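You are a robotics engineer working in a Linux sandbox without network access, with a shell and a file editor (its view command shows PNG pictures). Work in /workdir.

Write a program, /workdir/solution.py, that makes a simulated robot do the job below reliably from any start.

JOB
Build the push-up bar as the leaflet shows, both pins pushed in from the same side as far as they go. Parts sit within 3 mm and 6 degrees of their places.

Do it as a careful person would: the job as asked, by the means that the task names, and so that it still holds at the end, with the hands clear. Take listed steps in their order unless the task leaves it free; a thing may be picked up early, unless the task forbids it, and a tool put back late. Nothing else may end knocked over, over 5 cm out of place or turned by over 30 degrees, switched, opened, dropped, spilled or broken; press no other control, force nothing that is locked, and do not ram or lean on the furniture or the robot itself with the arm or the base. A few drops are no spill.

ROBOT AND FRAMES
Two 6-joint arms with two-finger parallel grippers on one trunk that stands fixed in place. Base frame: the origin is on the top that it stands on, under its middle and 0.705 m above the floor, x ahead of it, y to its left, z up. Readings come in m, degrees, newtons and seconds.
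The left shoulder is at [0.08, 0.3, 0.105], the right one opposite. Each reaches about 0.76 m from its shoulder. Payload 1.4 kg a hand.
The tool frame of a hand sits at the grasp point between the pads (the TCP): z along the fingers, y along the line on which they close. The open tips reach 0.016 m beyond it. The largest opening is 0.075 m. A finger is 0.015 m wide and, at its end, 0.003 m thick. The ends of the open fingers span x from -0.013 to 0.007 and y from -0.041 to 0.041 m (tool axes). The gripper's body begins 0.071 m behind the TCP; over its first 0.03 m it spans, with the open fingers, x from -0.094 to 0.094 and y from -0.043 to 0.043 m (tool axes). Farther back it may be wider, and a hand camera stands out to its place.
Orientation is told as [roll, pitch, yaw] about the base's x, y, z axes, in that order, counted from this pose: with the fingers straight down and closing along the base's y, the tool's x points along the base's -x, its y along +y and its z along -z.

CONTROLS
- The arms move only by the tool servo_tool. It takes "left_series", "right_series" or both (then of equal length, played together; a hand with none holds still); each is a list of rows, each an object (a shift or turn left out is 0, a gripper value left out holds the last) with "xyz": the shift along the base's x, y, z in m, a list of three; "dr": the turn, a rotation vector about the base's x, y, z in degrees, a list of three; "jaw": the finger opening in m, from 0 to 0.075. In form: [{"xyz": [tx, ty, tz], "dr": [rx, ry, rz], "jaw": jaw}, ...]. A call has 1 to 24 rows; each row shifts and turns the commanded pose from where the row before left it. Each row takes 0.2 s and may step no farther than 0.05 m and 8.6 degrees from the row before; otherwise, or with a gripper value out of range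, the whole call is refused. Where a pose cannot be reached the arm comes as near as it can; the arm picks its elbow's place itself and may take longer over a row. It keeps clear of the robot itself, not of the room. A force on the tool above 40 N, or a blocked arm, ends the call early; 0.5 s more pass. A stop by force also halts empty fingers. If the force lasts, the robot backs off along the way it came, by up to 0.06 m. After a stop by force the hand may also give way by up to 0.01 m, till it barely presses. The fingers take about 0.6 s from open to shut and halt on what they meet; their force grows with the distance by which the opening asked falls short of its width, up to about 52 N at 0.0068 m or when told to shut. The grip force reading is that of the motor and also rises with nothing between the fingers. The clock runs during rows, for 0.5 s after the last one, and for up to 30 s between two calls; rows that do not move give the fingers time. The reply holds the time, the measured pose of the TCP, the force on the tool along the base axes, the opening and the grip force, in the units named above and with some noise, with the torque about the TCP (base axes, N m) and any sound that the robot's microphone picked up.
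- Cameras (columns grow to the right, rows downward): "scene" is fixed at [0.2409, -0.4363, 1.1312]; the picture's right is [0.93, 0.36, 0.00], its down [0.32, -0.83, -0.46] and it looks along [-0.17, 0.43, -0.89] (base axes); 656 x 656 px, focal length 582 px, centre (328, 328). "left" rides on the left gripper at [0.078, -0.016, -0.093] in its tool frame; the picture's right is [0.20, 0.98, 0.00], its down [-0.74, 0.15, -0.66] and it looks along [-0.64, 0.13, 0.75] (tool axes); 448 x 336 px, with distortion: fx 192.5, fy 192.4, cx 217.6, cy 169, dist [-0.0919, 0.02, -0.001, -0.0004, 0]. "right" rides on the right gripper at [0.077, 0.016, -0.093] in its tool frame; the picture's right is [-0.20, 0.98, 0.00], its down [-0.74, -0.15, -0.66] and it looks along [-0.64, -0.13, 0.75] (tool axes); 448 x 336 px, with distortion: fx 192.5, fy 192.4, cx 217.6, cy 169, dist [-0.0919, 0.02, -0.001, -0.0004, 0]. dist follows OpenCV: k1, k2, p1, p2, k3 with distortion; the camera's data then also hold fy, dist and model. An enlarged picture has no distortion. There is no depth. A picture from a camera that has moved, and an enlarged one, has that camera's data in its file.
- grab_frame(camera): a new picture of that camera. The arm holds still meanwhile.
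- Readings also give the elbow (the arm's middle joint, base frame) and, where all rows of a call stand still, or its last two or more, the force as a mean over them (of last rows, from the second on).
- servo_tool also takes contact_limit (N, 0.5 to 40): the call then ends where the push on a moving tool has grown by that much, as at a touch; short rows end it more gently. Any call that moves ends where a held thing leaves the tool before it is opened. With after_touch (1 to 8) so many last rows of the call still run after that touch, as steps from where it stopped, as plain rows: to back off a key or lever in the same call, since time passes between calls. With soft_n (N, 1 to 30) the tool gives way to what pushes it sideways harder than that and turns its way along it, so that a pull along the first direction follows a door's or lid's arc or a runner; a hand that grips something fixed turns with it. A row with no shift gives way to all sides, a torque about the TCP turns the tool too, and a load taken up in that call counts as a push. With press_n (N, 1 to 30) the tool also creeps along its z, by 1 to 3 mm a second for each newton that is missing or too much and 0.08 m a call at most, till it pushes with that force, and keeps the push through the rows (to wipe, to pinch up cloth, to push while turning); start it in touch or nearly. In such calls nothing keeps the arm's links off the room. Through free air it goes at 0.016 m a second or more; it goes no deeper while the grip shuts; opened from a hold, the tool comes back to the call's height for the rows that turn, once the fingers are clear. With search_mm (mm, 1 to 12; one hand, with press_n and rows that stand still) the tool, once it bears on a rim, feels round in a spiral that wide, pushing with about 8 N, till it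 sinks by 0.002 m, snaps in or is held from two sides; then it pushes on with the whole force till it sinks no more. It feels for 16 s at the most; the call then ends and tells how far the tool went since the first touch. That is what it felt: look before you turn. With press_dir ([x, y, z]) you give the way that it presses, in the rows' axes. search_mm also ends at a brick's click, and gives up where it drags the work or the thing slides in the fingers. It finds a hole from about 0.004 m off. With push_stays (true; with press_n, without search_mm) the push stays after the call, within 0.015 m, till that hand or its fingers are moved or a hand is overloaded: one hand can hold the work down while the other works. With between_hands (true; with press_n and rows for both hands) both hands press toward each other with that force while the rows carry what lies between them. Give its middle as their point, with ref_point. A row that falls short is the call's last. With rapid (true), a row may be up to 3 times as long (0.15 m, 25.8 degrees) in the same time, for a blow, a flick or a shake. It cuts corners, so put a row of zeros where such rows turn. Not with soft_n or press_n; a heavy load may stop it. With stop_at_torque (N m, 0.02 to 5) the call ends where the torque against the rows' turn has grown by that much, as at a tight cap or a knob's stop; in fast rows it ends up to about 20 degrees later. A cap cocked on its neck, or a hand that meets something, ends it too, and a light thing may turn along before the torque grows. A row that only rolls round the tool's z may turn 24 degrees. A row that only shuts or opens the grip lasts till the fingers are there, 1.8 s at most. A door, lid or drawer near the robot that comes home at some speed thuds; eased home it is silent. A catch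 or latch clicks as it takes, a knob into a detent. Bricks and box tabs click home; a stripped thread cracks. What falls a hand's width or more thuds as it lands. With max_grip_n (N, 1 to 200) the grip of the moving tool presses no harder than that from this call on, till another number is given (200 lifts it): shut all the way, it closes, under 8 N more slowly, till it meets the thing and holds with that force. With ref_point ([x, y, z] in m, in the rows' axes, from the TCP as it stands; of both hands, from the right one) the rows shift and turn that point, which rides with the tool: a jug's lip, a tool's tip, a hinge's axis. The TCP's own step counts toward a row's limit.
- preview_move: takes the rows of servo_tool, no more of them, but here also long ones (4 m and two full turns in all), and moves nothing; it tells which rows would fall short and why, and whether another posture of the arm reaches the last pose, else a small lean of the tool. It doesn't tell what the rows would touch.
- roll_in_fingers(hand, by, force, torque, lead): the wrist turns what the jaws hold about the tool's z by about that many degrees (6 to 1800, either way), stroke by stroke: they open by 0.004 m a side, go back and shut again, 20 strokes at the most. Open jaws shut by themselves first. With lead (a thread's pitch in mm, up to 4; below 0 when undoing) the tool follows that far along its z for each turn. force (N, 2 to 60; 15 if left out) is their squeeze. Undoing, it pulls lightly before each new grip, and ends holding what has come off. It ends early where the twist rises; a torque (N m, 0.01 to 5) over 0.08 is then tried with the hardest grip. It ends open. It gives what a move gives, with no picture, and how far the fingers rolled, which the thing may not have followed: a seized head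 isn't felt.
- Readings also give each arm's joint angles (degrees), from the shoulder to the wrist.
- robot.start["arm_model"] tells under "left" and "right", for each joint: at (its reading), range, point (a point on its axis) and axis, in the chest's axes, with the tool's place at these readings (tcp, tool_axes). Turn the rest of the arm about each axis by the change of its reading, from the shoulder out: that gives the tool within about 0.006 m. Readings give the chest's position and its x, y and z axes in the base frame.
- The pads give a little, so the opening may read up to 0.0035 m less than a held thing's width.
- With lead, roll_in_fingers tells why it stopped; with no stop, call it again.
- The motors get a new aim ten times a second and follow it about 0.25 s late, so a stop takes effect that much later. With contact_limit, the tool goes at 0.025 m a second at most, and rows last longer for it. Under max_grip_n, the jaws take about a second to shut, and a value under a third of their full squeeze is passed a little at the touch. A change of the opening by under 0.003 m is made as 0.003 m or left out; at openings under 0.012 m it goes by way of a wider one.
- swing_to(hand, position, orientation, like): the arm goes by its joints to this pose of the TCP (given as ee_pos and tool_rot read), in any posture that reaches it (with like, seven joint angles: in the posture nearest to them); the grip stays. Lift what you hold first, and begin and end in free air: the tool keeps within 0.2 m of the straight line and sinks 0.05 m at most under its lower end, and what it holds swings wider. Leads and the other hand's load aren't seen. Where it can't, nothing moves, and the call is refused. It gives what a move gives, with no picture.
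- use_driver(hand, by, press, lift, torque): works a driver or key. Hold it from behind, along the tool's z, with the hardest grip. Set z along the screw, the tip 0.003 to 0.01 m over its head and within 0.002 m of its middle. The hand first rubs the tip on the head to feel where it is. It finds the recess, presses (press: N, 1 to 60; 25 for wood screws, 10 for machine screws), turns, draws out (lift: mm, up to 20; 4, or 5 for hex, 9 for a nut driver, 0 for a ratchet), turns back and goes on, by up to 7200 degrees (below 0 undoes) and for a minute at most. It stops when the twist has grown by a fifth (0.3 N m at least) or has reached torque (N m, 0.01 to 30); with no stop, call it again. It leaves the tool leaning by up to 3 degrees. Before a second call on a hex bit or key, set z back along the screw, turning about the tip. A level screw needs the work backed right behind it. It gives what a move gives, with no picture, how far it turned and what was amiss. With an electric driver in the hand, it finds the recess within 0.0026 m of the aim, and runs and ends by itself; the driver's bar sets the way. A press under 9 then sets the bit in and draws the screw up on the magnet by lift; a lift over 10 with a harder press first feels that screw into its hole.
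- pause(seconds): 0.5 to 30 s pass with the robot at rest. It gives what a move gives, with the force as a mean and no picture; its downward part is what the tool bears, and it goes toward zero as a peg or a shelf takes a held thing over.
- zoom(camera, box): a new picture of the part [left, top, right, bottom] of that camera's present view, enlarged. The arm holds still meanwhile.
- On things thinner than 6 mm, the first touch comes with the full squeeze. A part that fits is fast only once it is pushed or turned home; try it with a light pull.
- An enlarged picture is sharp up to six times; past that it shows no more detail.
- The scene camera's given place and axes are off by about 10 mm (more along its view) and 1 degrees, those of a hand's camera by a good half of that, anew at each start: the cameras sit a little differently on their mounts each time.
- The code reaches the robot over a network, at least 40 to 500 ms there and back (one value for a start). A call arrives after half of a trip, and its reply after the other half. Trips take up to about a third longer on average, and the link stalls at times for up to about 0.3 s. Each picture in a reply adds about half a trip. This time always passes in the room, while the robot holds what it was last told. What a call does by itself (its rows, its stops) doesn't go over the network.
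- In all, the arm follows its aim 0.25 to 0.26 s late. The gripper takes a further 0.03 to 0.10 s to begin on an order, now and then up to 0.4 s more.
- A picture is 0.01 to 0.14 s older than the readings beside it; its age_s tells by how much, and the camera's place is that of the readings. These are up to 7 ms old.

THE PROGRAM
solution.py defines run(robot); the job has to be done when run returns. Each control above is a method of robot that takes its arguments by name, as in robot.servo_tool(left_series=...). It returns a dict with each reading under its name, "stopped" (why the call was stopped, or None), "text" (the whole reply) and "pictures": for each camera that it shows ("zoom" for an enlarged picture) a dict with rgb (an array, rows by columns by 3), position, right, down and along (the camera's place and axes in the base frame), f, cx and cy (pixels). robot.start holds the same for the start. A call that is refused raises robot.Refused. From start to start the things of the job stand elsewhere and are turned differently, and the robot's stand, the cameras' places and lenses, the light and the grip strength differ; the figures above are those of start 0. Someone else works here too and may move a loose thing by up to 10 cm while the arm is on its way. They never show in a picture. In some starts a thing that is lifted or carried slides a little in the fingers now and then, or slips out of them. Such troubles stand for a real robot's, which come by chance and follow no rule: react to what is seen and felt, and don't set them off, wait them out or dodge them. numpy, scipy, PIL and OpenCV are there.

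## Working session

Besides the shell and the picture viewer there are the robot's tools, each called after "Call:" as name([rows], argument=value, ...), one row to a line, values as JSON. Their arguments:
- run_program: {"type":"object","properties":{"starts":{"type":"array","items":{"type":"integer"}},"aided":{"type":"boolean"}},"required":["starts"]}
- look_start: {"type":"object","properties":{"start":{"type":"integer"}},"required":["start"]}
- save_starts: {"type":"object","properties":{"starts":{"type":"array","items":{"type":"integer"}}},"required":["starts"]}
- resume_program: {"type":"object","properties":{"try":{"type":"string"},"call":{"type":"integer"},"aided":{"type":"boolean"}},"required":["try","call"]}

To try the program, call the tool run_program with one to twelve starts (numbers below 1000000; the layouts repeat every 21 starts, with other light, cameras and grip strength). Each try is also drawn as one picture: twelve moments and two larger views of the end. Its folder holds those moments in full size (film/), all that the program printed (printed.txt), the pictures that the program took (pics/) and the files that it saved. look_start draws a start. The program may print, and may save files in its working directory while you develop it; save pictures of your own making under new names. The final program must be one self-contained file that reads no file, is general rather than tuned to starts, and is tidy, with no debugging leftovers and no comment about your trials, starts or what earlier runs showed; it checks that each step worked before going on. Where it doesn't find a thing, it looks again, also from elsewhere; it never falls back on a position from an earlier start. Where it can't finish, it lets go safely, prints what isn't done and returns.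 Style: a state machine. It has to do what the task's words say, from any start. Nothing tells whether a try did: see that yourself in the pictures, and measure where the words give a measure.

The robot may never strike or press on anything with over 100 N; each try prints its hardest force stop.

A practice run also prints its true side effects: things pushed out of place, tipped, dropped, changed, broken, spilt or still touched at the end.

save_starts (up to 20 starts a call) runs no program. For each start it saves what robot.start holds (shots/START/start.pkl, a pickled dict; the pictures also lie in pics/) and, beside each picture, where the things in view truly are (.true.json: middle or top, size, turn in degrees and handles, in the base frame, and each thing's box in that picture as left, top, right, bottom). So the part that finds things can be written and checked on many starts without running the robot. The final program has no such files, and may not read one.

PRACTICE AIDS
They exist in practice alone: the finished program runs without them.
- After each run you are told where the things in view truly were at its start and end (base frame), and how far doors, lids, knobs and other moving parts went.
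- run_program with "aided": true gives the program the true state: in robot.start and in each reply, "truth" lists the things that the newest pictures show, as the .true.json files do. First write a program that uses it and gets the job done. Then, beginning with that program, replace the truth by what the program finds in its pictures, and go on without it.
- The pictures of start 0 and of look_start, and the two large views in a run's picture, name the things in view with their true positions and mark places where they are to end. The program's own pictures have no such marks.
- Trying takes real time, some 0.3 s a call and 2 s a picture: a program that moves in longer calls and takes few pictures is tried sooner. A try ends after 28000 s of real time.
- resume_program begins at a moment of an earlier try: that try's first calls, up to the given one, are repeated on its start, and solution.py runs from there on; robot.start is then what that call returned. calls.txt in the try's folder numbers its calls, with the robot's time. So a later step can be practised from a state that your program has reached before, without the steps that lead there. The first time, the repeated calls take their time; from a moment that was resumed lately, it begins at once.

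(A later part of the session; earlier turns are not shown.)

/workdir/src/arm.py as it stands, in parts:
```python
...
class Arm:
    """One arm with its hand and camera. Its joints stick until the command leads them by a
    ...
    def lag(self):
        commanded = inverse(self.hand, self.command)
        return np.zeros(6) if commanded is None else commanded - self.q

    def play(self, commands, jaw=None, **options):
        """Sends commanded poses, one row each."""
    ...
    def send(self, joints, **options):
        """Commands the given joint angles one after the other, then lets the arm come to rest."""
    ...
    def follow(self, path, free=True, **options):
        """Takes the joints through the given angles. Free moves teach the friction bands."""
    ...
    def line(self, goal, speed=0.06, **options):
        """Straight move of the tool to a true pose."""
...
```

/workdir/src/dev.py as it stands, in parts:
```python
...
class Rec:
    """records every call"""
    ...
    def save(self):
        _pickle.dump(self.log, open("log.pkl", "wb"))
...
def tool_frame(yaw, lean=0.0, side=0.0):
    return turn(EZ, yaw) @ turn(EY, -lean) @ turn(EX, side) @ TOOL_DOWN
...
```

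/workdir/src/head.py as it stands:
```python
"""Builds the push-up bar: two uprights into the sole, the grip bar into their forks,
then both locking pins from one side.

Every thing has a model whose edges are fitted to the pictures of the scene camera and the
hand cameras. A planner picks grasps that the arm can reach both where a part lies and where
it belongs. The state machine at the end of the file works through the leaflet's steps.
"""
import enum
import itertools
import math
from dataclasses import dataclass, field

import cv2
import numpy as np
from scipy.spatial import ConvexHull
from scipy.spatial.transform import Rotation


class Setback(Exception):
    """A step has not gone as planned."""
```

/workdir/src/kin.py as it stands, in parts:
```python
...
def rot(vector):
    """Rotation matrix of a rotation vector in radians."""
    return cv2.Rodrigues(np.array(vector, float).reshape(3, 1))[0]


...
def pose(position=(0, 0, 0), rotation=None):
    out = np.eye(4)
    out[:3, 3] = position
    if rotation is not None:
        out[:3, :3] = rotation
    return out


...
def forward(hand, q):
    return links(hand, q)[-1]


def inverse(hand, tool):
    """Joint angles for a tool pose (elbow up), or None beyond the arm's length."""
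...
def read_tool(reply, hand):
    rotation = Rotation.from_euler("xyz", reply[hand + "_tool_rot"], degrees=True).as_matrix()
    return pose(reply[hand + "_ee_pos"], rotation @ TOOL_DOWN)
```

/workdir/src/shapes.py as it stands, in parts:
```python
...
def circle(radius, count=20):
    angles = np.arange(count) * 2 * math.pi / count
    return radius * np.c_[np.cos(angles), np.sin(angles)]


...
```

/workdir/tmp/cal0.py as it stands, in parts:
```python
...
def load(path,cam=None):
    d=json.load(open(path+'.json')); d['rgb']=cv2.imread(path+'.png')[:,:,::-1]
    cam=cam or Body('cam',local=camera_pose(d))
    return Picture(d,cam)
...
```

Call:
run_program(starts=[0,3])

```text
start 0: the program ran to its end; ended at 152 s after 95 calls; force stops 0; side effects: none; picture: runs/008_start0/film.png
truly, at the start (base frame, m): bar sole middle [0.178, -0.058, 0.012], turned 48.0 degrees; grip bar middle [0.44, 0.164, 0.022], turned 33.0 degrees; bar upright middle [0.292, 0.2, 0.063], turned 33.0 degrees; locking pin middle [0.414, 0.278, 0.041], turned 33.0 degrees; bar upright middle [0.351, 0.238, 0.063], turned 33.0 degrees; locking pin middle [0.469, 0.314, 0.041], turned 33.0 degrees; bar tray middle [0.41, 0.211, 0.014], turned 33.0 degrees; coffee pad middle [0.371, 0.513, 0.018], turned 135.0 degrees; coffee pad middle [0.371, 0.513, 0.006], turned 135.0 degrees; coffee mill middle [0.516, 0.502, 0.083], turned 45.0 degrees; coffee mill drawer middle [0.532, 0.486, 0.032], slid to 0.0 (shut 0.0, open 0.075); coffee mill crank middle [0.564, 0.549, 0.198], turned to 0.0 degrees (shut 0.0, open 360.0); coffee dripper middle [0.333, 0.626, 0.159], turned -55.0 degrees; coffee carafe middle [0.335, 0.623, 0.058], turned -55.0 degrees; cup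 of coffee beans middle [0.544, 0.629, 0.035], turned 135.0 degrees; mug middle [0.662, 0.583, 0.046], turned -75.0 degrees
truly, at the end (base frame, m): bar sole middle [0.238, -0.126, 0.012], turned 48.0 degrees; grip bar middle [0.44, 0.164, 0.022], turned 33.0 degrees; bar upright middle [0.292, 0.2, 0.063], turned 33.0 degrees; locking pin middle [0.414, 0.278, 0.041], turned 33.0 degrees; bar upright middle [0.351, 0.238, 0.063], turned 33.0 degrees; locking pin middle [0.469, 0.314, 0.041], turned 33.0 degrees; bar tray middle [0.41, 0.211, 0.014], turned 33.0 degrees
truly, parts that move: coffee mill drawer slides from 0 (shut) to 75 (open) mm: 0 at the start, 0 to 0 on the way, 0 at the end; coffee mill crank turns from 0 (shut) to 360 (open) degrees: 0 at the start, 0 to 0 on the way, 0 at the end
 0.   0.  -0.4]
swing [-2.26  4.14 -2.9  -0.34 -1.2  -0.38] lag [ 0.57  2.35 -2.02 -0.48  1.08  1.19]
   creep [ 0.02  0.06 -0.12  0.07  0.01  0.02]
   creep [ 0.   -0.13  0.24 -0.24 -0.05 -0.02]
   creep [ 0.04  0.14 -0.23  0.1   0.01  0.04]
   ['5.10/1.37', '3.24/1.15', '3.31/0.85', '2.81/0.63', '6.73/1.30'] [ 0.18 -1.8  -1.78 -0.49 -0.92 -0.9 ] [0.58 1.93 0.79 1.44 0.73 1.02]
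   ['3.60/0.96', '3.53/0.50', '3.33/0.60', '2.38/0.28', '2.37/0.32'] [ 0.02 -1.8  -1.61 -0.53 -0.92 -0.9 ] [0.58 1.91 0.25 1.47 1.   1.06]
   ['3.68/0.78', '1.56/0.22', '0.45/0.12', '0.39/0.26', '1.90/0.12'] [ 0.13 -1.54 -1.13 -0.91 -0.5  -0.87] [0.42 1.83 0.73 1.46 0.93 1.06]
   ['2.80/1.34', '1.96/0.44', '1.57/0.19', '0.91/0.15', '1.61/0.46'] [ 0.04 -1.56 -1.84 -0.92 -0.56 -0.99] [0.42 2.25 0.29 1.66 1.1  0.95]
   ['5.42/1.06', '0.74/0.71', '1.71/0.46', '2.72/0.31', '1.57/0.13'] [-0.33 -1.39 -1.86 -0.66 -1.1  -0.96] [ 0.24  1.97 -0.04  1.65  1.02  0.97]
   ['3.01/1.13', '1.22/0.27', '1.23/0.19', '1.37/0.20', '4.89/0.45'] [-0.45 -1.47 -1.37 -0.73 -0.93 -0.9 ] [0.24 1.84 0.32 1.21 0.71 1.03]
   ['2.50/0.91', '1.52/0.55', '0.94/0.29', '0.93/0.37', '2.43/0.18'] [-0.24 -1.23 -1.47 -0.55 -0.96 -0.59] [ 0.32  1.8  -0.25  1.43  1.03  0.94]
   down [ 0.2 -1.   2.2]
   down [-0.1 -0.5 -1.5]
   down [-0.1  0.  -0.5]
   down [-0.2  0.2  0.6]
before [ 198.5 -152.    99.8] [ 0.23 -1.58  0.41 -0.83 -0.94  0.87]
the left arm was stopped: clock: 145.9
left_ee_pos: [0.1982, -0.1504, 0.0475]
left_tool_rot: [-0.3, -21.0, -49.3]
left_wrist_force: [-0.6, -0.5, 1.1]
left_ft_torque: [0.08, -0.04, 0.0]
left_grip_width: 0.0751
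left_gripper_force: 0.0
left_joint angles: [73.8, 37.0, 0.0, 73.1, 50.6, 98.3, 23.0]
left_elbow: [0.1099, 0.1277, 0.3159]
right_ee_pos: [0.3995, -0.2924, 0.1228]
right_tool_rot: [1.0, 0.4, -0.2]
right_wrist_force: [-0.5, 0.1, -1.1]
right_ft_torque: [0.0, 0.04, 0.02]
right_grip_width: 0.0751
right_gripper_force: 0.1
right_joint angles: [0.7, 25.5, 0.0, 73.9, 81.0, 89.0, 0.9]
right_elbow: [0.194, -0.2979, 0.343]
left joints allow a turn about the tool's z of: [140.0, -90.0]
chest position: [-0.0, -0.0001, 0.1049]
chest axes: [[1.0, 0.0, 0.0], [0.0, 1.0, 0.0], [0.0, 0.0, 1.0]]
stopped in row 11 (left hand): the force on the tool changed by as much as was asked; the commanded pose now lies on the row's line, as far along as the tool got
after [ 198.2 -150.4   47.5]
up [ 198.6 -150.7   96.7] [ 0.02  1.27 -0.73  0.89 -0.03  0.06]
lead [0.52 1.66 0.67 1.33 1.15 0.89]
every row is in reach

start 3: the program ran to its end; ended at 174 s after 92 calls; force stops 0; side effects: none; picture: runs/008_start3/film.png
truly, at the start (base frame, m): bar sole middle [0.211, -0.041, 0.012], turned 32.0 degrees; grip bar middle [0.455, 0.155, 0.022], turned 41.0 degrees; bar upright middle [0.304, 0.168, 0.063], turned 41.0 degrees; locking pin middle [0.413, 0.264, 0.041], turned 41.0 degrees; bar upright middle [0.356, 0.215, 0.063], turned 41.0 degrees; locking pin middle [0.461, 0.307, 0.041], turned 41.0 degrees; bar tray middle [0.419, 0.197, 0.014], turned 41.0 degrees; coffee pad middle [0.371, 0.513, 0.018], turned 135.0 degrees; coffee pad middle [0.371, 0.513, 0.006], turned 135.0 degrees; coffee mill middle [0.516, 0.502, 0.083], turned 45.0 degrees; coffee mill drawer middle [0.532, 0.486, 0.032], slid to 0.0 (shut 0.0, open 0.075); coffee mill crank middle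 [0.564, 0.549, 0.198], turned to 0.0 degrees (shut 0.0, open 360.0); coffee dripper middle [0.333, 0.626, 0.159], turned -55.0 degrees; coffee carafe middle [0.335, 0.623, 0.058], turned -55.0 degrees; cup of coffee beans middle [0.544, 0.629, 0.035], turned 135.0 degrees; mug middle [0.662, 0.583, 0.046], turned -75.0 degrees
truly, at the end (base frame, m): bar sole middle [0.211, -0.041, 0.012], turned 32.0 degrees; grip bar middle [0.455, 0.155, 0.022], turned 41.0 degrees; bar upright middle [0.304, 0.168, 0.063], turned 41.0 degrees; locking pin middle [0.413, 0.264, 0.041], turned 41.0 degrees; bar upright middle [0.356, 0.215, 0.063], turned 41.0 degrees; locking pin middle [0.461, 0.307, 0.041], turned 41.0 degrees; bar tray middle [0.419, 0.197, 0.014], turned 41.0 degrees
truly, parts that move: coffee mill drawer slides from 0 (shut) to 75 (open) mm: 0 at the start, 0 to 0 on the way, 0 at the end; coffee mill crank turns from 0 (shut) to 360 (open) degrees: 0 at the start, 0 to 0 on the way, 0 at the end
  down [-0.4  0.4 -0.6]
   down [ 0.8 -0.7  0.5]
swing [-0.51 -0.68 -2.69 -0.24 -1.   -0.1 ] lag [ 0.23  1.81 -1.54 -0.58  0.48  0.66]
   creep [-0.02  0.02 -0.03 -0.02 -0.07  0.07]
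   creep [ 0.02  0.03 -0.07  0.05  0.01  0.01]
   creep [ 0.03 -0.07  0.02 -0.04  0.05  0.02]
   ['3.48/1.13', '1.56/0.61', '1.78/0.38', '3.52/0.54', '3.73/0.60'] [-0.23 -1.35 -1.26 -1.05 -1.01 -0.98] [0.23 1.6  1.35 1.43 0.49 0.72]
   ['5.32/0.75', '0.48/0.20', '2.75/0.43', '2.24/0.16', '1.96/0.40'] [-0.25 -1.03 -0.94 -0.71 -1.01 -0.79] [0.05 1.42 0.51 1.86 0.49 0.74]
   ['3.08/1.03', '5.16/1.03', '1.72/0.25', '2.18/0.66', '1.08/0.24'] [-0.15 -1.44 -1.07 -1.24 -1.12 -0.79] [0.32 1.55 0.13 1.82 0.47 0.74]
   ['6.81/0.15', '2.67/0.51', '1.39/0.24', '3.81/0.87', '2.02/0.55'] [-0.3  -1.31 -0.24 -0.9  -1.12 -0.79] [0.17 1.14 0.28 1.8  0.72 0.65]
   ['2.47/1.28', '0.97/0.10', '0.26/0.21'] [-0.34 -1.32 -0.12 -1.04 -1.13 -0.89] [0.17 1.14 0.28 1.74 0.72 0.65]
   ['3.18/1.21', '1.93/0.30', '0.47/0.31', '0.86/0.46', '0.70/0.12'] [-0.36 -1.32 -0.19 -0.85 -1.01 -0.86] [ 0.1   1.14 -0.01  1.82  0.7   0.87]
   ['2.08/0.67', '3.37/0.54', '1.78/0.30', '3.12/0.68', '3.07/0.20'] [-0.16 -1.57 -0.51 -0.59 -0.88 -0.72] [0.23 1.43 0.93 1.54 0.67 0.5 ]
   down [-0.2  2.8 -0.1]
   down [-0.5  0.6 -1.2]
   down [ 0.3 -1.4  0.7]
   down [-0.1 -0.2 -0.6]
before [ 198.  -151.3  100. ] [ 0.28 -1.94  1.29 -1.33 -0.71  0.63]
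the left arm was stopped: clock: 166.8
left_ee_pos: [0.1964, -0.15, 0.0126]
left_tool_rot: [-0.4, -20.9, -49.2]
left_wrist_force: [-0.2, 0.0, 1.5]
left_ft_torque: [0.01, -0.06, 0.01]
left_grip_width: 0.0749
left_gripper_force: 0.1
left_joint angles: [73.9, 38.2, 0.0, 79.0, 43.5, 98.2, 23.2]
left_elbow: [0.1109, 0.1241, 0.312]
right_ee_pos: [0.3998, -0.2929, 0.1226]
right_tool_rot: [1.1, 0.3, -0.6]
right_wrist_force: [-1.1, -0.4, 0.6]
right_ft_torque: [-0.03, -0.02, 0.02]
right_grip_width: 0.0749
right_gripper_force: 0.0
right_joint angles: [0.5, 25.5, 0.0, 73.8, 81.0, 88.9, 1.1]
right_elbow: [0.1939, -0.2991, 0.343]
left joints allow a turn about the tool's z of: [140.0, -90.0]
chest position: [0.0001, 0.0, 0.1051]
chest axes: [[1.0, 0.0, 0.0], [0.0, 1.0, 0.0], [0.0, 0.0, 1.0]]
stopped in row 18 (left hand): the force on the tool changed by as much as was asked; the commanded pose now lies on the row's line, as far along as the tool got
after [ 196.4 -150.    12.6]
up [ 195.4 -144.2   56.7] [ 0.13 -1.76 -1.96  1.67  0.17  0.14]
lead [0.37 1.39 1.11 1.11 1.01 0.85]
every row is in reach
```

```bash
cd /workdir; head -22 runs/008_start0/printed.txt; cat > tmp/an8.py <<'EOF'
import sys; sys.path.insert(0,'.')
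exec(open('src/head.py').read()+open('src/kin.py').read()); import pickle
np.set_printoptions(precision=2,suppress=True,linewidth=220,sign=' ',floatmode='fixed')
log=pickle.load(open(sys.argv[1]+'/log.pkl','rb')); C=read_tool(log[0][2],'left'); last=inverse('left',C); lc=last
for i,(n,kw,r) in enumerate(log[1:],1):
    if 'left_ee_pos' not in r: continue
    for row in kw.get('left_series',[]): C=pose(C[:3,3]+row['xyz'],rot(np.radians(row['dr']))@C[:3,:3])
    q=inverse('left',read_tool(r,'left')); c=inverse('left',C); qq=np.array(r['left_joint angles'])[[0,1,3,4,5,6]]
    if int(sys.argv[2])<=i<int(sys.argv[3]): print(i,n[:3],'dcmd',c-lc,'dq',q-last,'lag',c-q,'q-qq',(q-qq)[1:4])
    last,lc=q,c
EOF
python tmp/an8.py runs/008_start0 4 34
```

```text
lead [0.5  1.24 1.27 0.98 1.22 0.88]
swing [-0.39  0.98 -3.87  0.05 -0.4  -0.09] lag [ 0.88  0.85  0.04 -0.18 -0.79 -0.5 ]
   creep [ 0.05 -0.04  0.04 -0.08  0.01 -0.01]
   creep [ 0.01  0.02 -0.02  0.    0.    0.01]
   creep [ 0.04  0.07 -0.17  0.13 -0.   -0.07]
   ['4.28/0.41', '2.02/0.55', '2.55/0.21', '1.86/0.22', '1.99/0.31'] [-0.   -2.07 -0.2  -2.09 -0.79 -0.43] [ 0.59  0.74  1.75 -0.14  1.54  1.1 ]
   ['1.93/0.30', '2.39/0.48', '1.76/0.30', '2.52/0.54', '0.92/0.20'] [-0.   -2.09 -0.26 -1.86 -0.69 -0.73] [ 0.56  1.06  1.37 -0.02  1.54  1.1 ]
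   ['2.08/0.85', '2.48/0.23', '2.80/0.14', '2.03/0.41', '0.86/0.13'] [ 0.35 -1.89 -0.11 -1.82 -0.54 -0.29] [ 0.42  0.8   1.41 -0.08  1.38  1.09]
   ['1.02/1.29', '1.83/0.46', '0.81/0.18', '2.80/0.43', '2.37/0.34'] [ 0.36 -2.25  0.36 -1.7  -0.5  -0.29] [ 0.88  0.7   1.45 -0.28  1.77  1.07]
   ['3.48/0.71', '1.54/0.46', '1.25/0.21', '1.41/0.28', '0.38/0.09'] [ 0.3  -1.75 -0.09 -1.7  -0.4  -0.29] [ 0.77  0.83  1.14 -0.13  1.72  1.11]
   ['8.14/1.50', '4.26/0.29', '0.92/0.15', '0.98/0.59', '1.59/0.15'] [-0.12 -2.07 -0.26 -1.87 -0.73 -0.72] [0.37 1.05 1.56 0.13 1.75 1.28]
   ['4.04/1.94', '1.08/0.11', '1.20/0.14', '1.09/0.14', '1.12/0.17'] [ 0.13 -2.04 -0.27 -1.64 -0.74 -0.7 ] [0.29 0.93 1.29 0.12 1.75 1.17]
   down [0.6 0.  1.8]
   down [-0.6 -0.1 -0.2]
   down [0.  0.  0.1]
   down [ 0.   0.  -0.4]
swing [-2.26  4.14 -2.9  -0.34 -1.2  -0.38] lag [ 0.57  2.35 -2.02 -0.48  1.08  1.19]
   creep [ 0.02  0.06 -0.12  0.07  0.01  0.02]
   creep [ 0.   -0.13  0.24 -0.24 -0.05 -0.02]
   creep [ 0.04  0.14 -0.23  0.1   0.01  0.04]
   ['5.10/1.37', '3.24/1.15', '3.31/0.85', '2.81/0.63', '6.73/1.30'] [ 0.18 -1.8  -1.78 -0.49 -0.92 -0.9 ] [0.58 1.93 0.79 1.44 0.73 1.02]
   ['3.60/0.96', '3.53/0.50', '3.33/0.60', '2.38/0.28', '2.37/0.32'] [ 0.02 -1.8  -1.61 -0.53 -0.92 -0.9 ] [0.58 1.91 0.25 1.47 1.   1.06]
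4 ser dcmd [ 34.40 -12.76  16.28 -17.41   3.58   3.56] dq [ 33.47 -10.07  16.24 -15.09   1.23   3.65] lag [ 0.33 -1.64  0.97 -1.22  0.91  0.70] q-qq [ 0.03 -0.05  0.01]
5 ser dcmd [ 10.37  21.49 -18.40  21.55 -32.61 -90.30] dq [ 10.05  18.65 -16.42  19.49 -30.48 -88.75] lag [ 0.65  1.21 -1.01  0.84 -1.23 -0.85] q-qq [ 0.08 -0.08  0.01]
6 pau dcmd [ 0.00  0.00  0.00  0.00  0.00  0.00] dq [ 0.05 -0.04  0.04 -0.08  0.01 -0.01] lag [ 0.61  1.25 -1.05  0.92 -1.23 -0.84] q-qq [-0.07  0.06 -0.07]
7 pau dcmd [ 0.00  0.00  0.00  0.00  0.00  0.00] dq [ 0.01  0.02 -0.02  0.00  0.00  0.01] lag [ 0.60  1.24 -1.03  0.92 -1.23 -0.85] q-qq [-0.05  0.04 -0.07]
8 pau dcmd [ 0.00  0.00  0.00  0.00  0.00  0.00] dq [ 0.04  0.07 -0.17  0.13 -0.00 -0.07] lag [ 0.55  1.17 -0.86  0.79 -1.23 -0.79] q-qq [ 0.02 -0.03  0.06]
9 ser dcmd [ 0.41 -2.65  2.50 -2.27  2.34  1.73] dq [ 0.44 -0.20  1.05 -0.61  0.08  0.28] lag [ 0.52 -1.28  0.60 -0.87  1.04  0.67] q-qq [ 0.02  0.02 -0.06]
10 ser dcmd [-1.38 -0.23  0.42 -0.60  0.34  0.18] dq [-0.39  0.01  0.49 -0.64  0.32 -0.02] lag [-0.46 -1.52  0.53 -0.83  1.06  0.86] q-qq [ 0.02 -0.09  0.00]
11 ser dcmd [ 1.26 -0.27 -2.25  0.02 -0.01  0.25] dq [ 0.32 -0.04 -0.44 -0.04 -0.05  0.35] lag [ 0.48 -1.75 -1.28 -0.77  1.10  0.76] q-qq [-0.02  0.07 -0.04]
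12 ser dcmd [-0.99 -0.21  2.16  2.13  0.05 -1.77] dq [-0.27 -0.24  0.29  0.51  0.05 -0.24] lag [-0.24 -1.72  0.59  0.86  1.10 -0.77] q-qq [ 0.04 -0.04 -0.03]
13 ser dcmd [ 0.95  2.93  0.11 -2.10  0.00  0.01] dq [ 0.35  0.15  0.02 -0.13  0.10 -0.06] lag [ 0.35  1.06  0.69 -1.11  1.00 -0.70] q-qq [ 0.09 -0.02  0.03]
14 ser dcmd [ 0.00  0.26 -2.34  0.02 -0.01  0.00] dq [-0.02  0.03 -0.58 -0.19 -0.03  0.07] lag [ 0.37  1.29 -1.07 -0.89  1.03 -0.76] q-qq [-0.08  0.10 -0.06]
15 ser dcmd [ 0.01  0.23  2.01  1.88  0.02 -0.18] dq [ 0.05  0.02  0.57  0.14  0.03 -0.03] lag [ 0.33  1.50  0.37  0.84  1.01 -0.92] q-qq [-0.06  0.07 -0.11]
16 ser dcmd [ 0.00  0.27 -1.81  0.02 -0.01 -0.21] dq [-0.01  0.36 -0.15  0.08 -0.03 -0.06] lag [ 0.34  1.41 -1.29  0.79  1.03 -1.07] q-qq [-0.00  0.02 -0.03]
17 ser dcmd [-0.01 -3.27 -0.30 -1.93 -0.02 -0.00] dq [ 0.00 -0.16 -0.23 -0.31  0.07 -0.03] lag [ 0.33 -1.70 -1.36 -0.84  0.95 -1.05] q-qq [ 0.04 -0.00 -0.04]
18 ser dcmd [ 0.00  0.00  0.02  1.95 -2.29 -0.02] dq [-0.01 -0.06 -0.01  0.11 -0.20 -0.29] lag [ 0.35 -1.64 -1.33  1.01 -1.14 -0.77] q-qq [-0.03  0.08 -0.03]
19 ser dcmd [-0.63  3.12 -0.28  0.60  2.32  2.10] dq [-0.24  0.17 -0.12  0.29  0.17  0.24] lag [-0.04  1.31 -1.50  1.32  1.02  1.08] q-qq [ 0.04 -0.04  0.06]
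20 ser dcmd [ 0.56 -3.12 -0.26  0.37 -2.24  0.30] dq [ 0.28 -0.18 -0.70  0.74 -0.09  0.49] lag [ 0.24 -1.62 -1.05  0.95 -1.14  0.89] q-qq [-0.04  0.06 -0.00]
21 ser dcmd [-0.36  3.03  1.90 -2.20  0.02 -2.15] dq [-0.11  0.15  0.15 -0.43 -0.09 -0.30] lag [-0.00  1.26  0.69 -0.82 -1.03 -0.95] q-qq [ 0.01  0.11 -0.14]
22 ser dcmd [ 0.28 -2.96  0.32 -0.02  2.13  1.99] dq [ 0.09 -0.16  0.63 -0.14  0.17  0.29] lag [ 0.18 -1.54  0.38 -0.70  0.93  0.75] q-qq [-0.05  0.04 -0.08]
23 ser dcmd [-0.25  2.93 -1.70  1.84 -2.12 -1.86] dq [-0.18  0.23 -0.17  0.22 -0.23 -0.47] lag [ 0.11  1.15 -1.15  0.93 -0.97 -0.63] q-qq [ 0.08 -0.03  0.04]
24 ser dcmd [ 0.59 -3.52  2.43 -2.81  2.83  1.64] dq [ 0.25 -0.39  0.46 -0.95  0.59  0.28] lag [ 0.46 -1.98  0.81 -0.94  1.28  0.73] q-qq [-0.01 -0.06  0.10]
25 ser dcmd [ 0.28 -0.43  0.44 -0.11  0.35  0.00] dq [ 0.15 -0.48  0.43 -0.11  0.32  0.03] lag [ 0.58 -1.93  0.82 -0.93  1.32  0.70] q-qq [ 0.01  0.07 -0.01]
26 ser dcmd [ 0.13  3.08  0.05 -0.01  0.01  0.01] dq [ 0.04  0.15  0.43 -0.13  0.06  0.01] lag [ 0.67  1.00  0.44 -0.82  1.27  0.70] q-qq [-0.04 -0.00 -0.04]
27 ser dcmd [ 0.08 -3.00 -2.04  1.87 -0.01 -0.01] dq [ 0.12 -0.12 -0.90  0.34  0.17 -0.03] lag [ 0.63 -1.88 -0.70  0.71  1.09  0.72] q-qq [ 0.04 -0.01 -0.01]
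28 ser dcmd [-0.56 -0.02  2.00 -1.84 -2.27 -0.01] dq [-0.05 -0.23  0.87 -0.41 -0.22  0.03] lag [ 0.12 -1.67  0.43 -0.72 -0.95  0.68] q-qq [ 0.01 -0.04 -0.01]
29 ser dcmd [ 0.66 -0.58  0.18 -0.01 -0.56  0.66] dq [ 0.25 -0.81  0.49 -0.26 -0.44  0.58] lag [ 0.53 -1.44  0.12 -0.46 -1.08  0.76] q-qq [-0.00  0.06 -0.07]
30 ser dcmd [-0.51  2.93 -1.06  1.41 -0.11  0.01] dq [-0.05  0.12 -0.00  0.06 -0.22  0.14] lag [ 0.08  1.37 -0.94  0.88 -0.96  0.63] q-qq [ 0.01  0.05 -0.11]
31 ser dcmd [-0.05  0.34 -0.38  0.19  2.39  0.01] dq [-0.03  0.49 -0.23  0.23  0.15 -0.08] lag [ 0.06  1.22 -1.09  0.84  1.28  0.72] q-qq [ 0.11 -0.07  0.12]
32 ser dcmd [-0.01 -2.79 -0.13  0.01 -0.01 -0.01] dq [-0.03 -0.18 -0.09 -0.00  0.03  0.01] lag [ 0.08 -1.39 -1.13  0.85  1.24  0.71] q-qq [ 0.03 -0.06  0.02]
33 ser dcmd [ 0.01  2.65  0.05 -0.01 -2.28 -0.01] dq [ 0.08  0.10 -0.11 -0.06 -0.19  0.11] lag [ 0.01  1.16 -0.97  0.91 -0.85  0.60] q-qq [ 0.03  0.03 -0.04]
```

View /workdir/runs/008_start0/film.png

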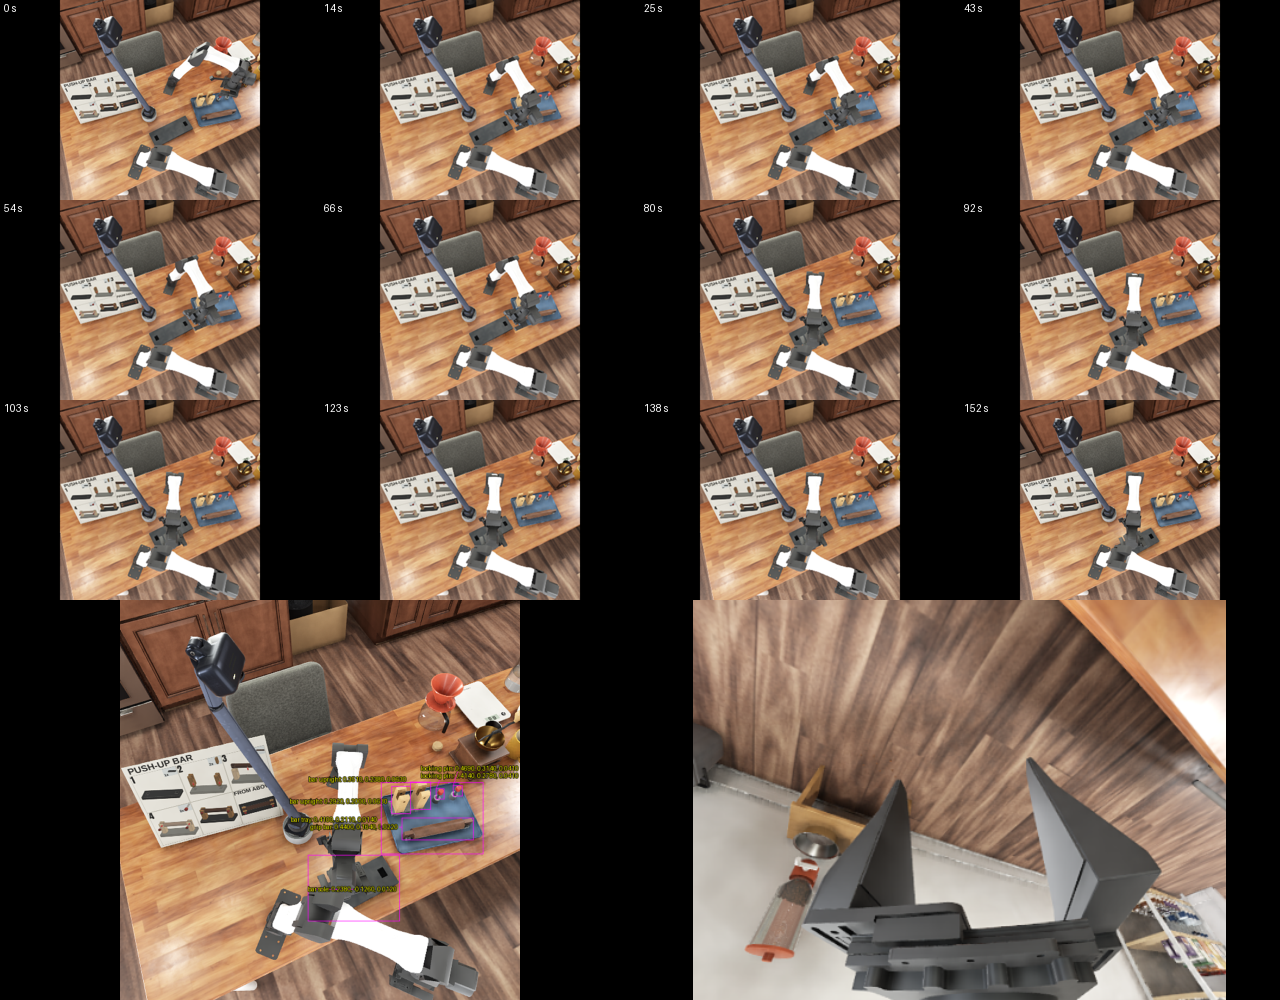

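```bash
cd /workdir; cat > src/e5.py <<'EOF'
def run(robot):
    robot = Rec(robot)
    try: go(robot)
    finally: robot.save()
def go(robot):
    L=Arm(robot,'left')
    L.line(pose(L.read[:3,3]+[0.01,0,0.06], tool_frame(0,14)))
    def swing(T):
        q=inverse('left',T); n=max(2,math.ceil(np.abs(q-L.q).max()/6.5))
        L.follow([L.q+s*(q-L.q) for s in [.3/n]+[(k+1)/n for k in range(n-1)]+[1-.3/n,1]],free=False)
    swing(pose([.35,.1,.17],tool_frame(-30,25)))
    swing(pose([.25,-.05,.14],tool_frame(-100,25)))
    F=lambda q: forward('left',q)
    c=L.q+L.lag()
    L.play([F(c+1),F(c+2),F(c+3)]); c=c+3
    for k in range(25): c=c+.06; L.play([F(c)])
    for k in range(75): c=c-.07; L.play([F(c)])
    band=np.array([.5,1.45,.95,.9,1.05,.8]); rng=np.random.default_rng(0)
    for amps in (np.linspace(1.6,.5,12),np.linspace(2.2,.5,22),np.linspace(1.3,.7,22)):
        for k in range(10):
            c=c+rng.normal(size=6)*.3
            L.play([F(c+(-1)**j*a*band) for j,a in enumerate(amps)]+[F(c)])
EOF
cat src/head.py src/kin.py src/shapes.py src/vis.py src/arm.py src/dev.py src/e5.py > solution.py
```

```text
(no output)
```

Call:
run_program(starts=[0])

```text
start 0: the program crashed; ended at 96 s after 105 calls; force stops 0; side effects: none; picture: runs/009_start0/film.png
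truly, at the start (base frame, m): bar sole middle [0.178, -0.058, 0.012], turned 48.0 degrees; grip bar middle [0.44, 0.164, 0.022], turned 33.0 degrees; bar upright middle [0.292, 0.2, 0.063], turned 33.0 degrees; locking pin middle [0.414, 0.278, 0.041], turned 33.0 degrees; bar upright middle [0.351, 0.238, 0.063], turned 33.0 degrees; locking pin middle [0.469, 0.314, 0.041], turned 33.0 degrees; bar tray middle [0.41, 0.211, 0.014], turned 33.0 degrees; coffee pad middle [0.371, 0.513, 0.018], turned 135.0 degrees; coffee pad middle [0.371, 0.513, 0.006], turned 135.0 degrees; coffee mill middle [0.516, 0.502, 0.083], turned 45.0 degrees; coffee mill drawer middle [0.532, 0.486, 0.032], slid to 0.0 (shut 0.0, open 0.075); coffee mill crank middle [0.564, 0.549, 0.198], turned to 0.0 degrees (shut 0.0, open 360.0); coffee dripper middle [0.333, 0.626, 0.159], turned -55.0 degrees; coffee carafe middle [0.335, 0.623, 0.058], turned -55.0 degrees; cup of coffee beans middle [0.544, 0.629, 0.035], turned 135.0 degrees; mug middle [0.662, 0.583, 0.046], turned -75.0 degrees
truly, at the end (base frame, m): bar sole middle [0.178, -0.058, 0.012], turned 48.0 degrees; grip bar middle [0.44, 0.164, 0.022], turned 33.0 degrees; bar upright middle [0.292, 0.2, 0.063], turned 33.0 degrees; locking pin middle [0.414, 0.278, 0.041], turned 33.0 degrees; bar upright middle [0.351, 0.238, 0.063], turned 33.0 degrees; locking pin middle [0.469, 0.314, 0.041], turned 33.0 degrees; bar tray middle [0.41, 0.211, 0.014], turned 33.0 degrees
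truly, parts that move: coffee mill drawer slides from 0 (shut) to 75 (open) mm: 0 at the start, 0 to 0 on the way, 0 at the end; coffee mill crank turns from 0 (shut) to 360 (open) degrees: 0 at the start, 0 to 0 on the way, 0 at the end
Traceback (most recent call last):
  File "solution.py", line 825, in run
    try: go(robot)
         ~~^^^^^^^
  File "solution.py", line 844, in go
    L.play([F(c+(-1)**j*a*band) for j,a in enumerate(amps)]+[F(c)])
    ~~~~~~^^^^^^^^^^^^^^^^^^^^^^^^^^^^^^^^^^^^^^^^^^^^^^^^^^^^^^^^^
  File "solution.py", line 714, in play
    self.note(self.robot.servo_tool(**{self.hand + "_series": rows}, **options))
              ~~~~~~~~~~~~~~~~~~~~~^^^^^^^^^^^^^^^^^^^^^^^^^^^^^^^^^^^^^^^^^^^^
  File "solution.py", line 801, in f
    r = getattr(self._r, name)(**kw)
Refused: row 2 steps farther than a row can; nothing moved
```

```bash
cd /workdir; cat > tmp/plot.py <<'EOF'
import numpy as np,cv2
def plot(series,path,w=1500,h=200):
    ims=[]
    for ss in series:
        im=np.full((h,w,3),255,np.uint8); lo=min(np.min(s) for s in ss); hi=max(np.max(s) for s in ss); n=len(ss[0])
        Y=lambda v:int((hi-v)/(hi-lo+1e-9)*(h-20)+10)
        for g in np.arange(np.ceil(lo*2)/2,hi,.5): cv2.line(im,(0,Y(g)),(w,Y(g)),(220,220,220)); cv2.putText(im,'%.1f'%g,(0,Y(g)),0,.35,(0,0,0))
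        for s,c in zip(ss,((255,0,0),(0,0,255),(0,160,0))):
            P=np.array([(30+i*(w-40)//n,Y(v)) for i,v in enumerate(s)]); cv2.polylines(im,[P],False,c)
            for p in P: cv2.circle(im,tuple(map(int,p)),2,c,-1)
        ims.append(im)
    cv2.imwrite(path,np.vstack(ims))
EOF
cat > tmp/an9.py <<'EOF'
exec(open('src/head.py').read()+open('src/kin.py').read()+open('tmp/plot.py').read()); import pickle,sys
log=pickle.load(open(sys.argv[1]+'/log.pkl','rb')); C=read_tool(log[0][2],'left'); Q=[];CC=[];QQ=[]
for i,(n,kw,r) in enumerate(log[1:],1):
    if 'left_ee_pos' not in r: continue
    for row in kw.get('left_series',[]): C=pose(C[:3,3]+row['xyz'],rot(np.radians(row['dr']))@C[:3,:3])
    Q.append(inverse('left',read_tool(r,'left'))); CC.append(inverse('left',C)); QQ.append(np.array(r['left_joint angles'])[[0,1,3,4,5,6]])
Q,CC,QQ=[np.array(a)[3:] for a in(Q,CC,QQ)]
plot([[Q[:,j]-Q[0,j],CC[:,j]-Q[0,j],QQ[:,j]-Q[0,j]] for j in range(6)],'tmp/a.png',h=260)
EOF
python tmp/an9.py runs/009_start0
```

```text
(no output)
```

View /workdir/tmp/a.png

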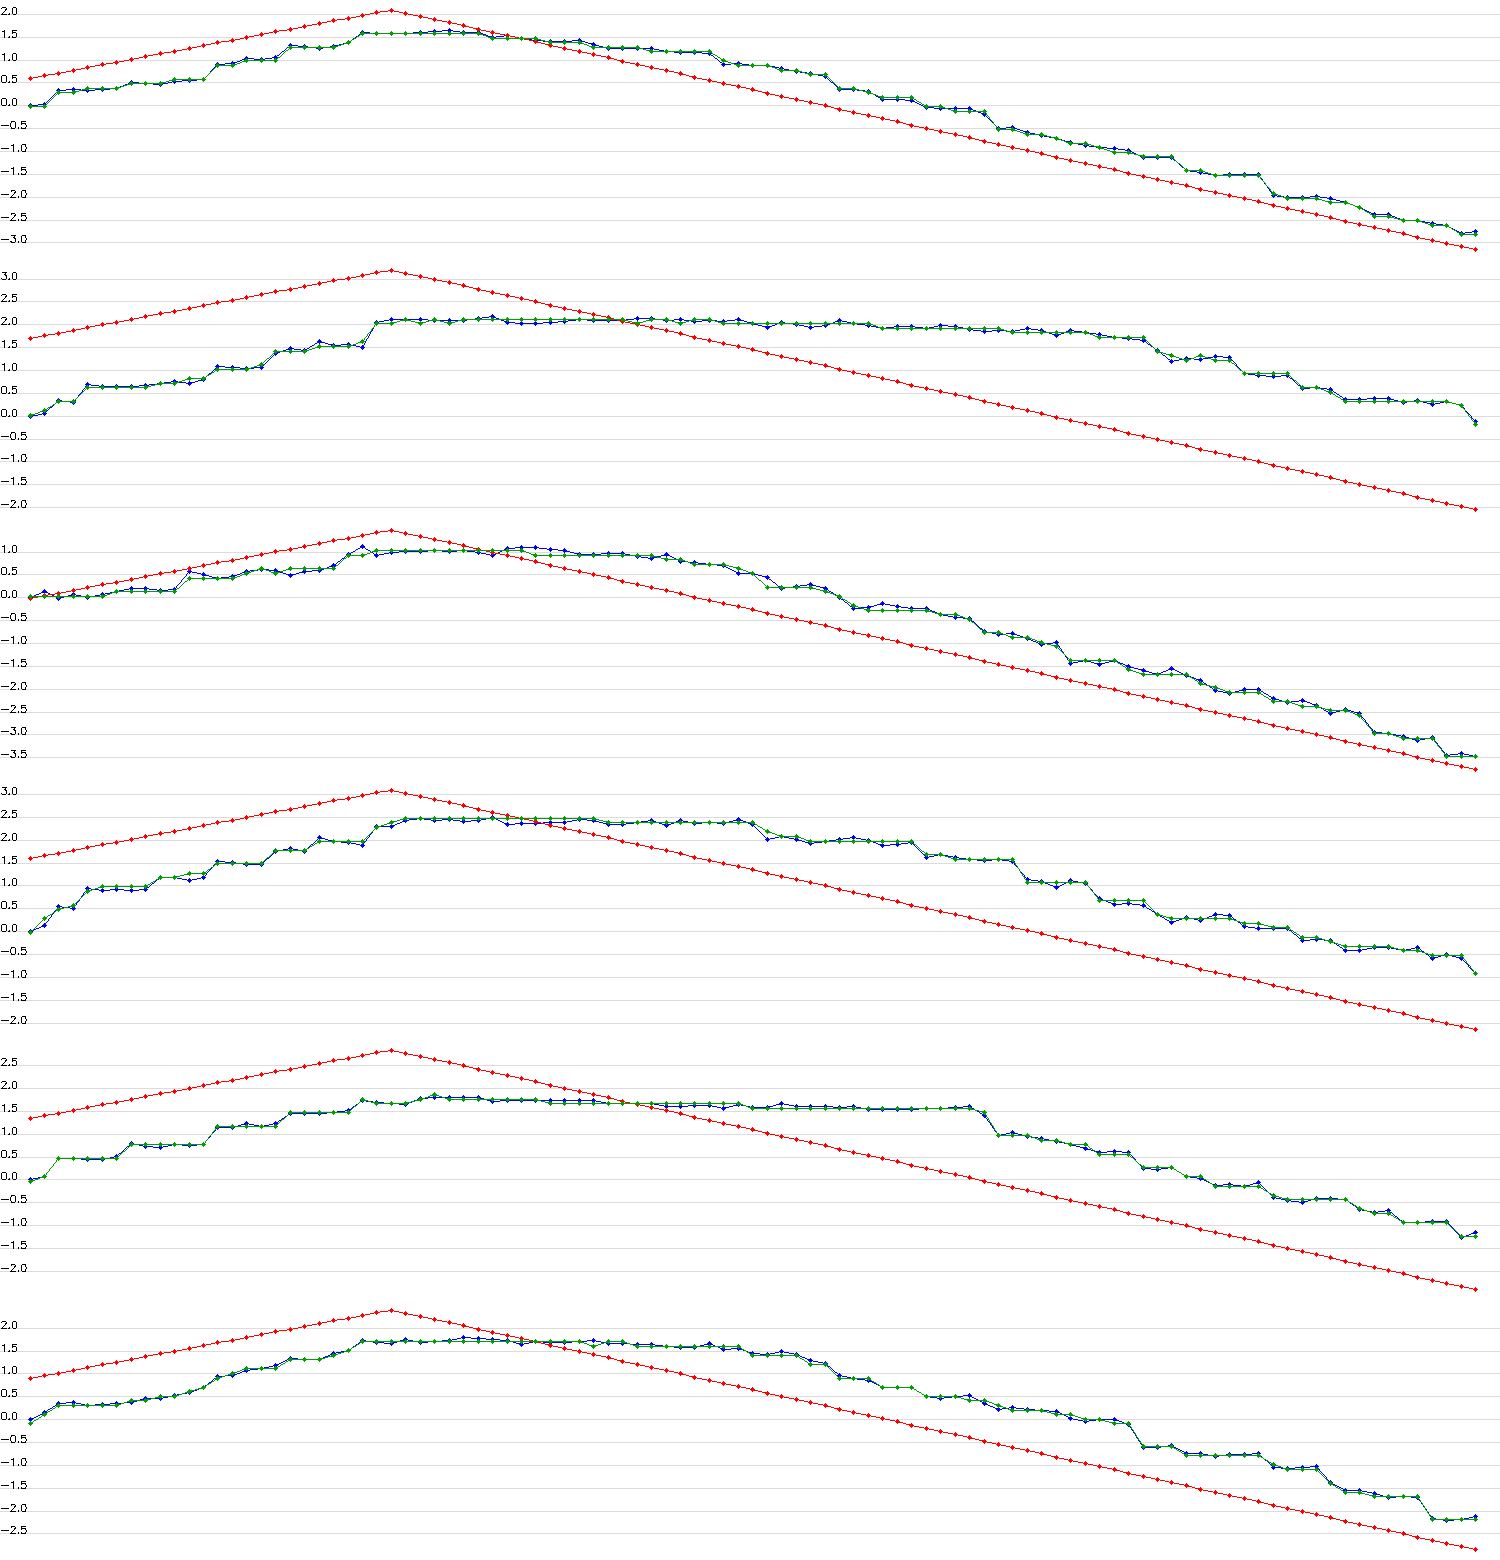

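```bash
cd /workdir; cat > src/e5.py <<'EOF'
def run(robot):
    robot = Rec(robot)
    try: go(robot)
    finally: robot.save()
def go(robot):
    L=Arm(robot,'left')
    L.line(pose(L.read[:3,3]+[0.01,0,0.06], tool_frame(0,14)))
    def swing(T):
        q=inverse('left',T); n=max(2,math.ceil(np.abs(q-L.q).max()/6.5))
        L.follow([L.q+s*(q-L.q) for s in [.3/n]+[(k+1)/n for k in range(n-1)]+[1-.3/n,1]],free=False)
    swing(pose([.35,.1,.17],tool_frame(-30,25)))
    swing(pose([.25,-.05,.14],tool_frame(-100,25)))
    F=lambda q: forward('left',q)
    c0=L.q.copy(); L.send([c0])
    band=np.array([.55,1.7,-.85,1.0,1.2,.8]); rng=np.random.default_rng(0)
    for name,amps in (('1.6-.5x12',np.linspace(1.6,.5,12)),('2-.5x22',np.linspace(2,.5,22)),('1.3-.7x22',np.linspace(1.3,.7,22)),('1.3x10',np.r_[[1.3]*10,.65]),('1.6x10',np.r_[[1.6]*10,.8])):
        E=[];P=[]
        for k in range(12):
            c=c0+rng.normal(size=6)*.3
            L.play([F(c+(-1)**j*a*band) for j,a in enumerate(amps)]+[F(c)],rapid=True)
            E.append(L.q-c); P.append((L.read[:3,3]-F(c)[:3,3])*1000)
        print(name,'joint',np.mean(E,0),np.std(E,0),'tcp',np.mean(P,0),np.std(P,0))
    for name,back,n in (('app1.5',1.5,3),('app1.5f',1.5,1),('app3',3,5)):
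        E=[];P=[]
        for k in range(10):
            c=c0+rng.normal(size=6)*.3; s=np.sign(band)
            L.send([c-band-back*s,c-band-back*s]+[c+band-back*s*(1-(j+1)/n) for j in range(n)])
            E.append(L.q-c); P.append((L.read[:3,3]-F(c)[:3,3])*1000)
        print(name,'joint',np.mean(E,0),np.std(E,0),'tcp',np.mean(P,0),np.std(P,0))
EOF
cat src/head.py src/kin.py src/shapes.py src/vis.py src/arm.py src/dev.py src/e5.py > solution.py
```

```text
(no output)
```

Call:
run_program(starts=[3])

```text
start 3: the program ran to its end; ended at 337 s after 94 calls; force stops 0; side effects: none; picture: runs/010_start3/film.png
truly, at the start (base frame, m): bar sole middle [0.211, -0.041, 0.012], turned 32.0 degrees; grip bar middle [0.455, 0.155, 0.022], turned 41.0 degrees; bar upright middle [0.304, 0.168, 0.063], turned 41.0 degrees; locking pin middle [0.413, 0.264, 0.041], turned 41.0 degrees; bar upright middle [0.356, 0.215, 0.063], turned 41.0 degrees; locking pin middle [0.461, 0.307, 0.041], turned 41.0 degrees; bar tray middle [0.419, 0.197, 0.014], turned 41.0 degrees; coffee pad middle [0.371, 0.513, 0.018], turned 135.0 degrees; coffee pad middle [0.371, 0.513, 0.006], turned 135.0 degrees; coffee mill middle [0.516, 0.502, 0.083], turned 45.0 degrees; coffee mill drawer middle [0.532, 0.486, 0.032], slid to 0.0 (shut 0.0, open 0.075); coffee mill crank middle [0.564, 0.549, 0.198], turned to 0.0 degrees (shut 0.0, open 360.0); coffee dripper middle [0.333, 0.626, 0.159], turned -55.0 degrees; coffee carafe middle [0.335, 0.623, 0.058], turned -55.0 degrees; cup of coffee beans middle [0.544, 0.629, 0.035], turned 135.0 degrees; mug middle [0.662, 0.583, 0.046], turned -75.0 degrees
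truly, at the end (base frame, m): bar sole middle [0.211, -0.041, 0.012], turned 32.0 degrees; grip bar middle [0.455, 0.155, 0.022], turned 41.0 degrees; bar upright middle [0.304, 0.168, 0.063], turned 41.0 degrees; locking pin middle [0.413, 0.264, 0.041], turned 41.0 degrees; bar upright middle [0.356, 0.215, 0.063], turned 41.0 degrees; locking pin middle [0.461, 0.307, 0.041], turned 41.0 degrees; bar tray middle [0.419, 0.197, 0.014], turned 41.0 degrees
truly, parts that move: coffee mill drawer slides from 0 (shut) to 75 (open) mm: 0 at the start, 0 to 0 on the way, 0 at the end; coffee mill crank turns from 0 (shut) to 360 (open) degrees: 0 at the start, 0 to 0 on the way, 0 at the end
1.6-.5x12 joint [-0.05  0.28  0.08  0.01  0.21 -0.01] [0.14 0.2  0.23 0.3  0.18 0.15] tcp [ 0.76  0.63 -2.34] [1.19 1.47 1.34]
2-.5x22 joint [ 0.03  0.44  0.17  0.05  0.29 -0.11] [0.1  0.13 0.22 0.28 0.09 0.15] tcp [ 0.33  0.81 -3.92] [0.83 1.29 1.27]
1.3-.7x22 joint [-0.03  0.42  0.15  0.03  0.32 -0.22] [0.16 0.3  0.21 0.28 0.2  0.23] tcp [ 0.94  0.95 -3.69] [0.95 1.15 2.14]
1.3x10 joint [ 0.03  0.2   0.4   0.1   0.21 -0.14] [0.11 0.33 0.23 0.35 0.2  0.19] tcp [-0.48  1.7  -3.49] [1.11 1.73 2.57]
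1.6x10 joint [-0.03 -0.04  0.52 -0.22  0.19 -0.12] [0.14 0.17 0.22 0.36 0.1  0.14] tcp [ 0.18  1.28 -2.31] [0.88 1.2  0.8 ]
app1.5 joint [ 0.14  0.21  0.97 -0.56  0.48 -0.09] [0.07 0.16 0.29 0.21 0.12 0.12] tcp [-0.24  1.3  -6.11] [0.54 0.54 0.6 ]
app1.5f joint [ 0.3   0.32  1.02 -0.58  0.45 -0.09] [0.08 0.32 0.49 0.34 0.1  0.11] tcp [-1.34  0.79 -7.08] [0.55 0.78 0.84]
app3 joint [ 0.04  0.24  0.89 -0.38  0.37 -0.28] [0.06 0.1  0.21 0.21 0.05 0.07] tcp [-0.02  1.82 -6.02] [0.46 0.37 0.48]
```

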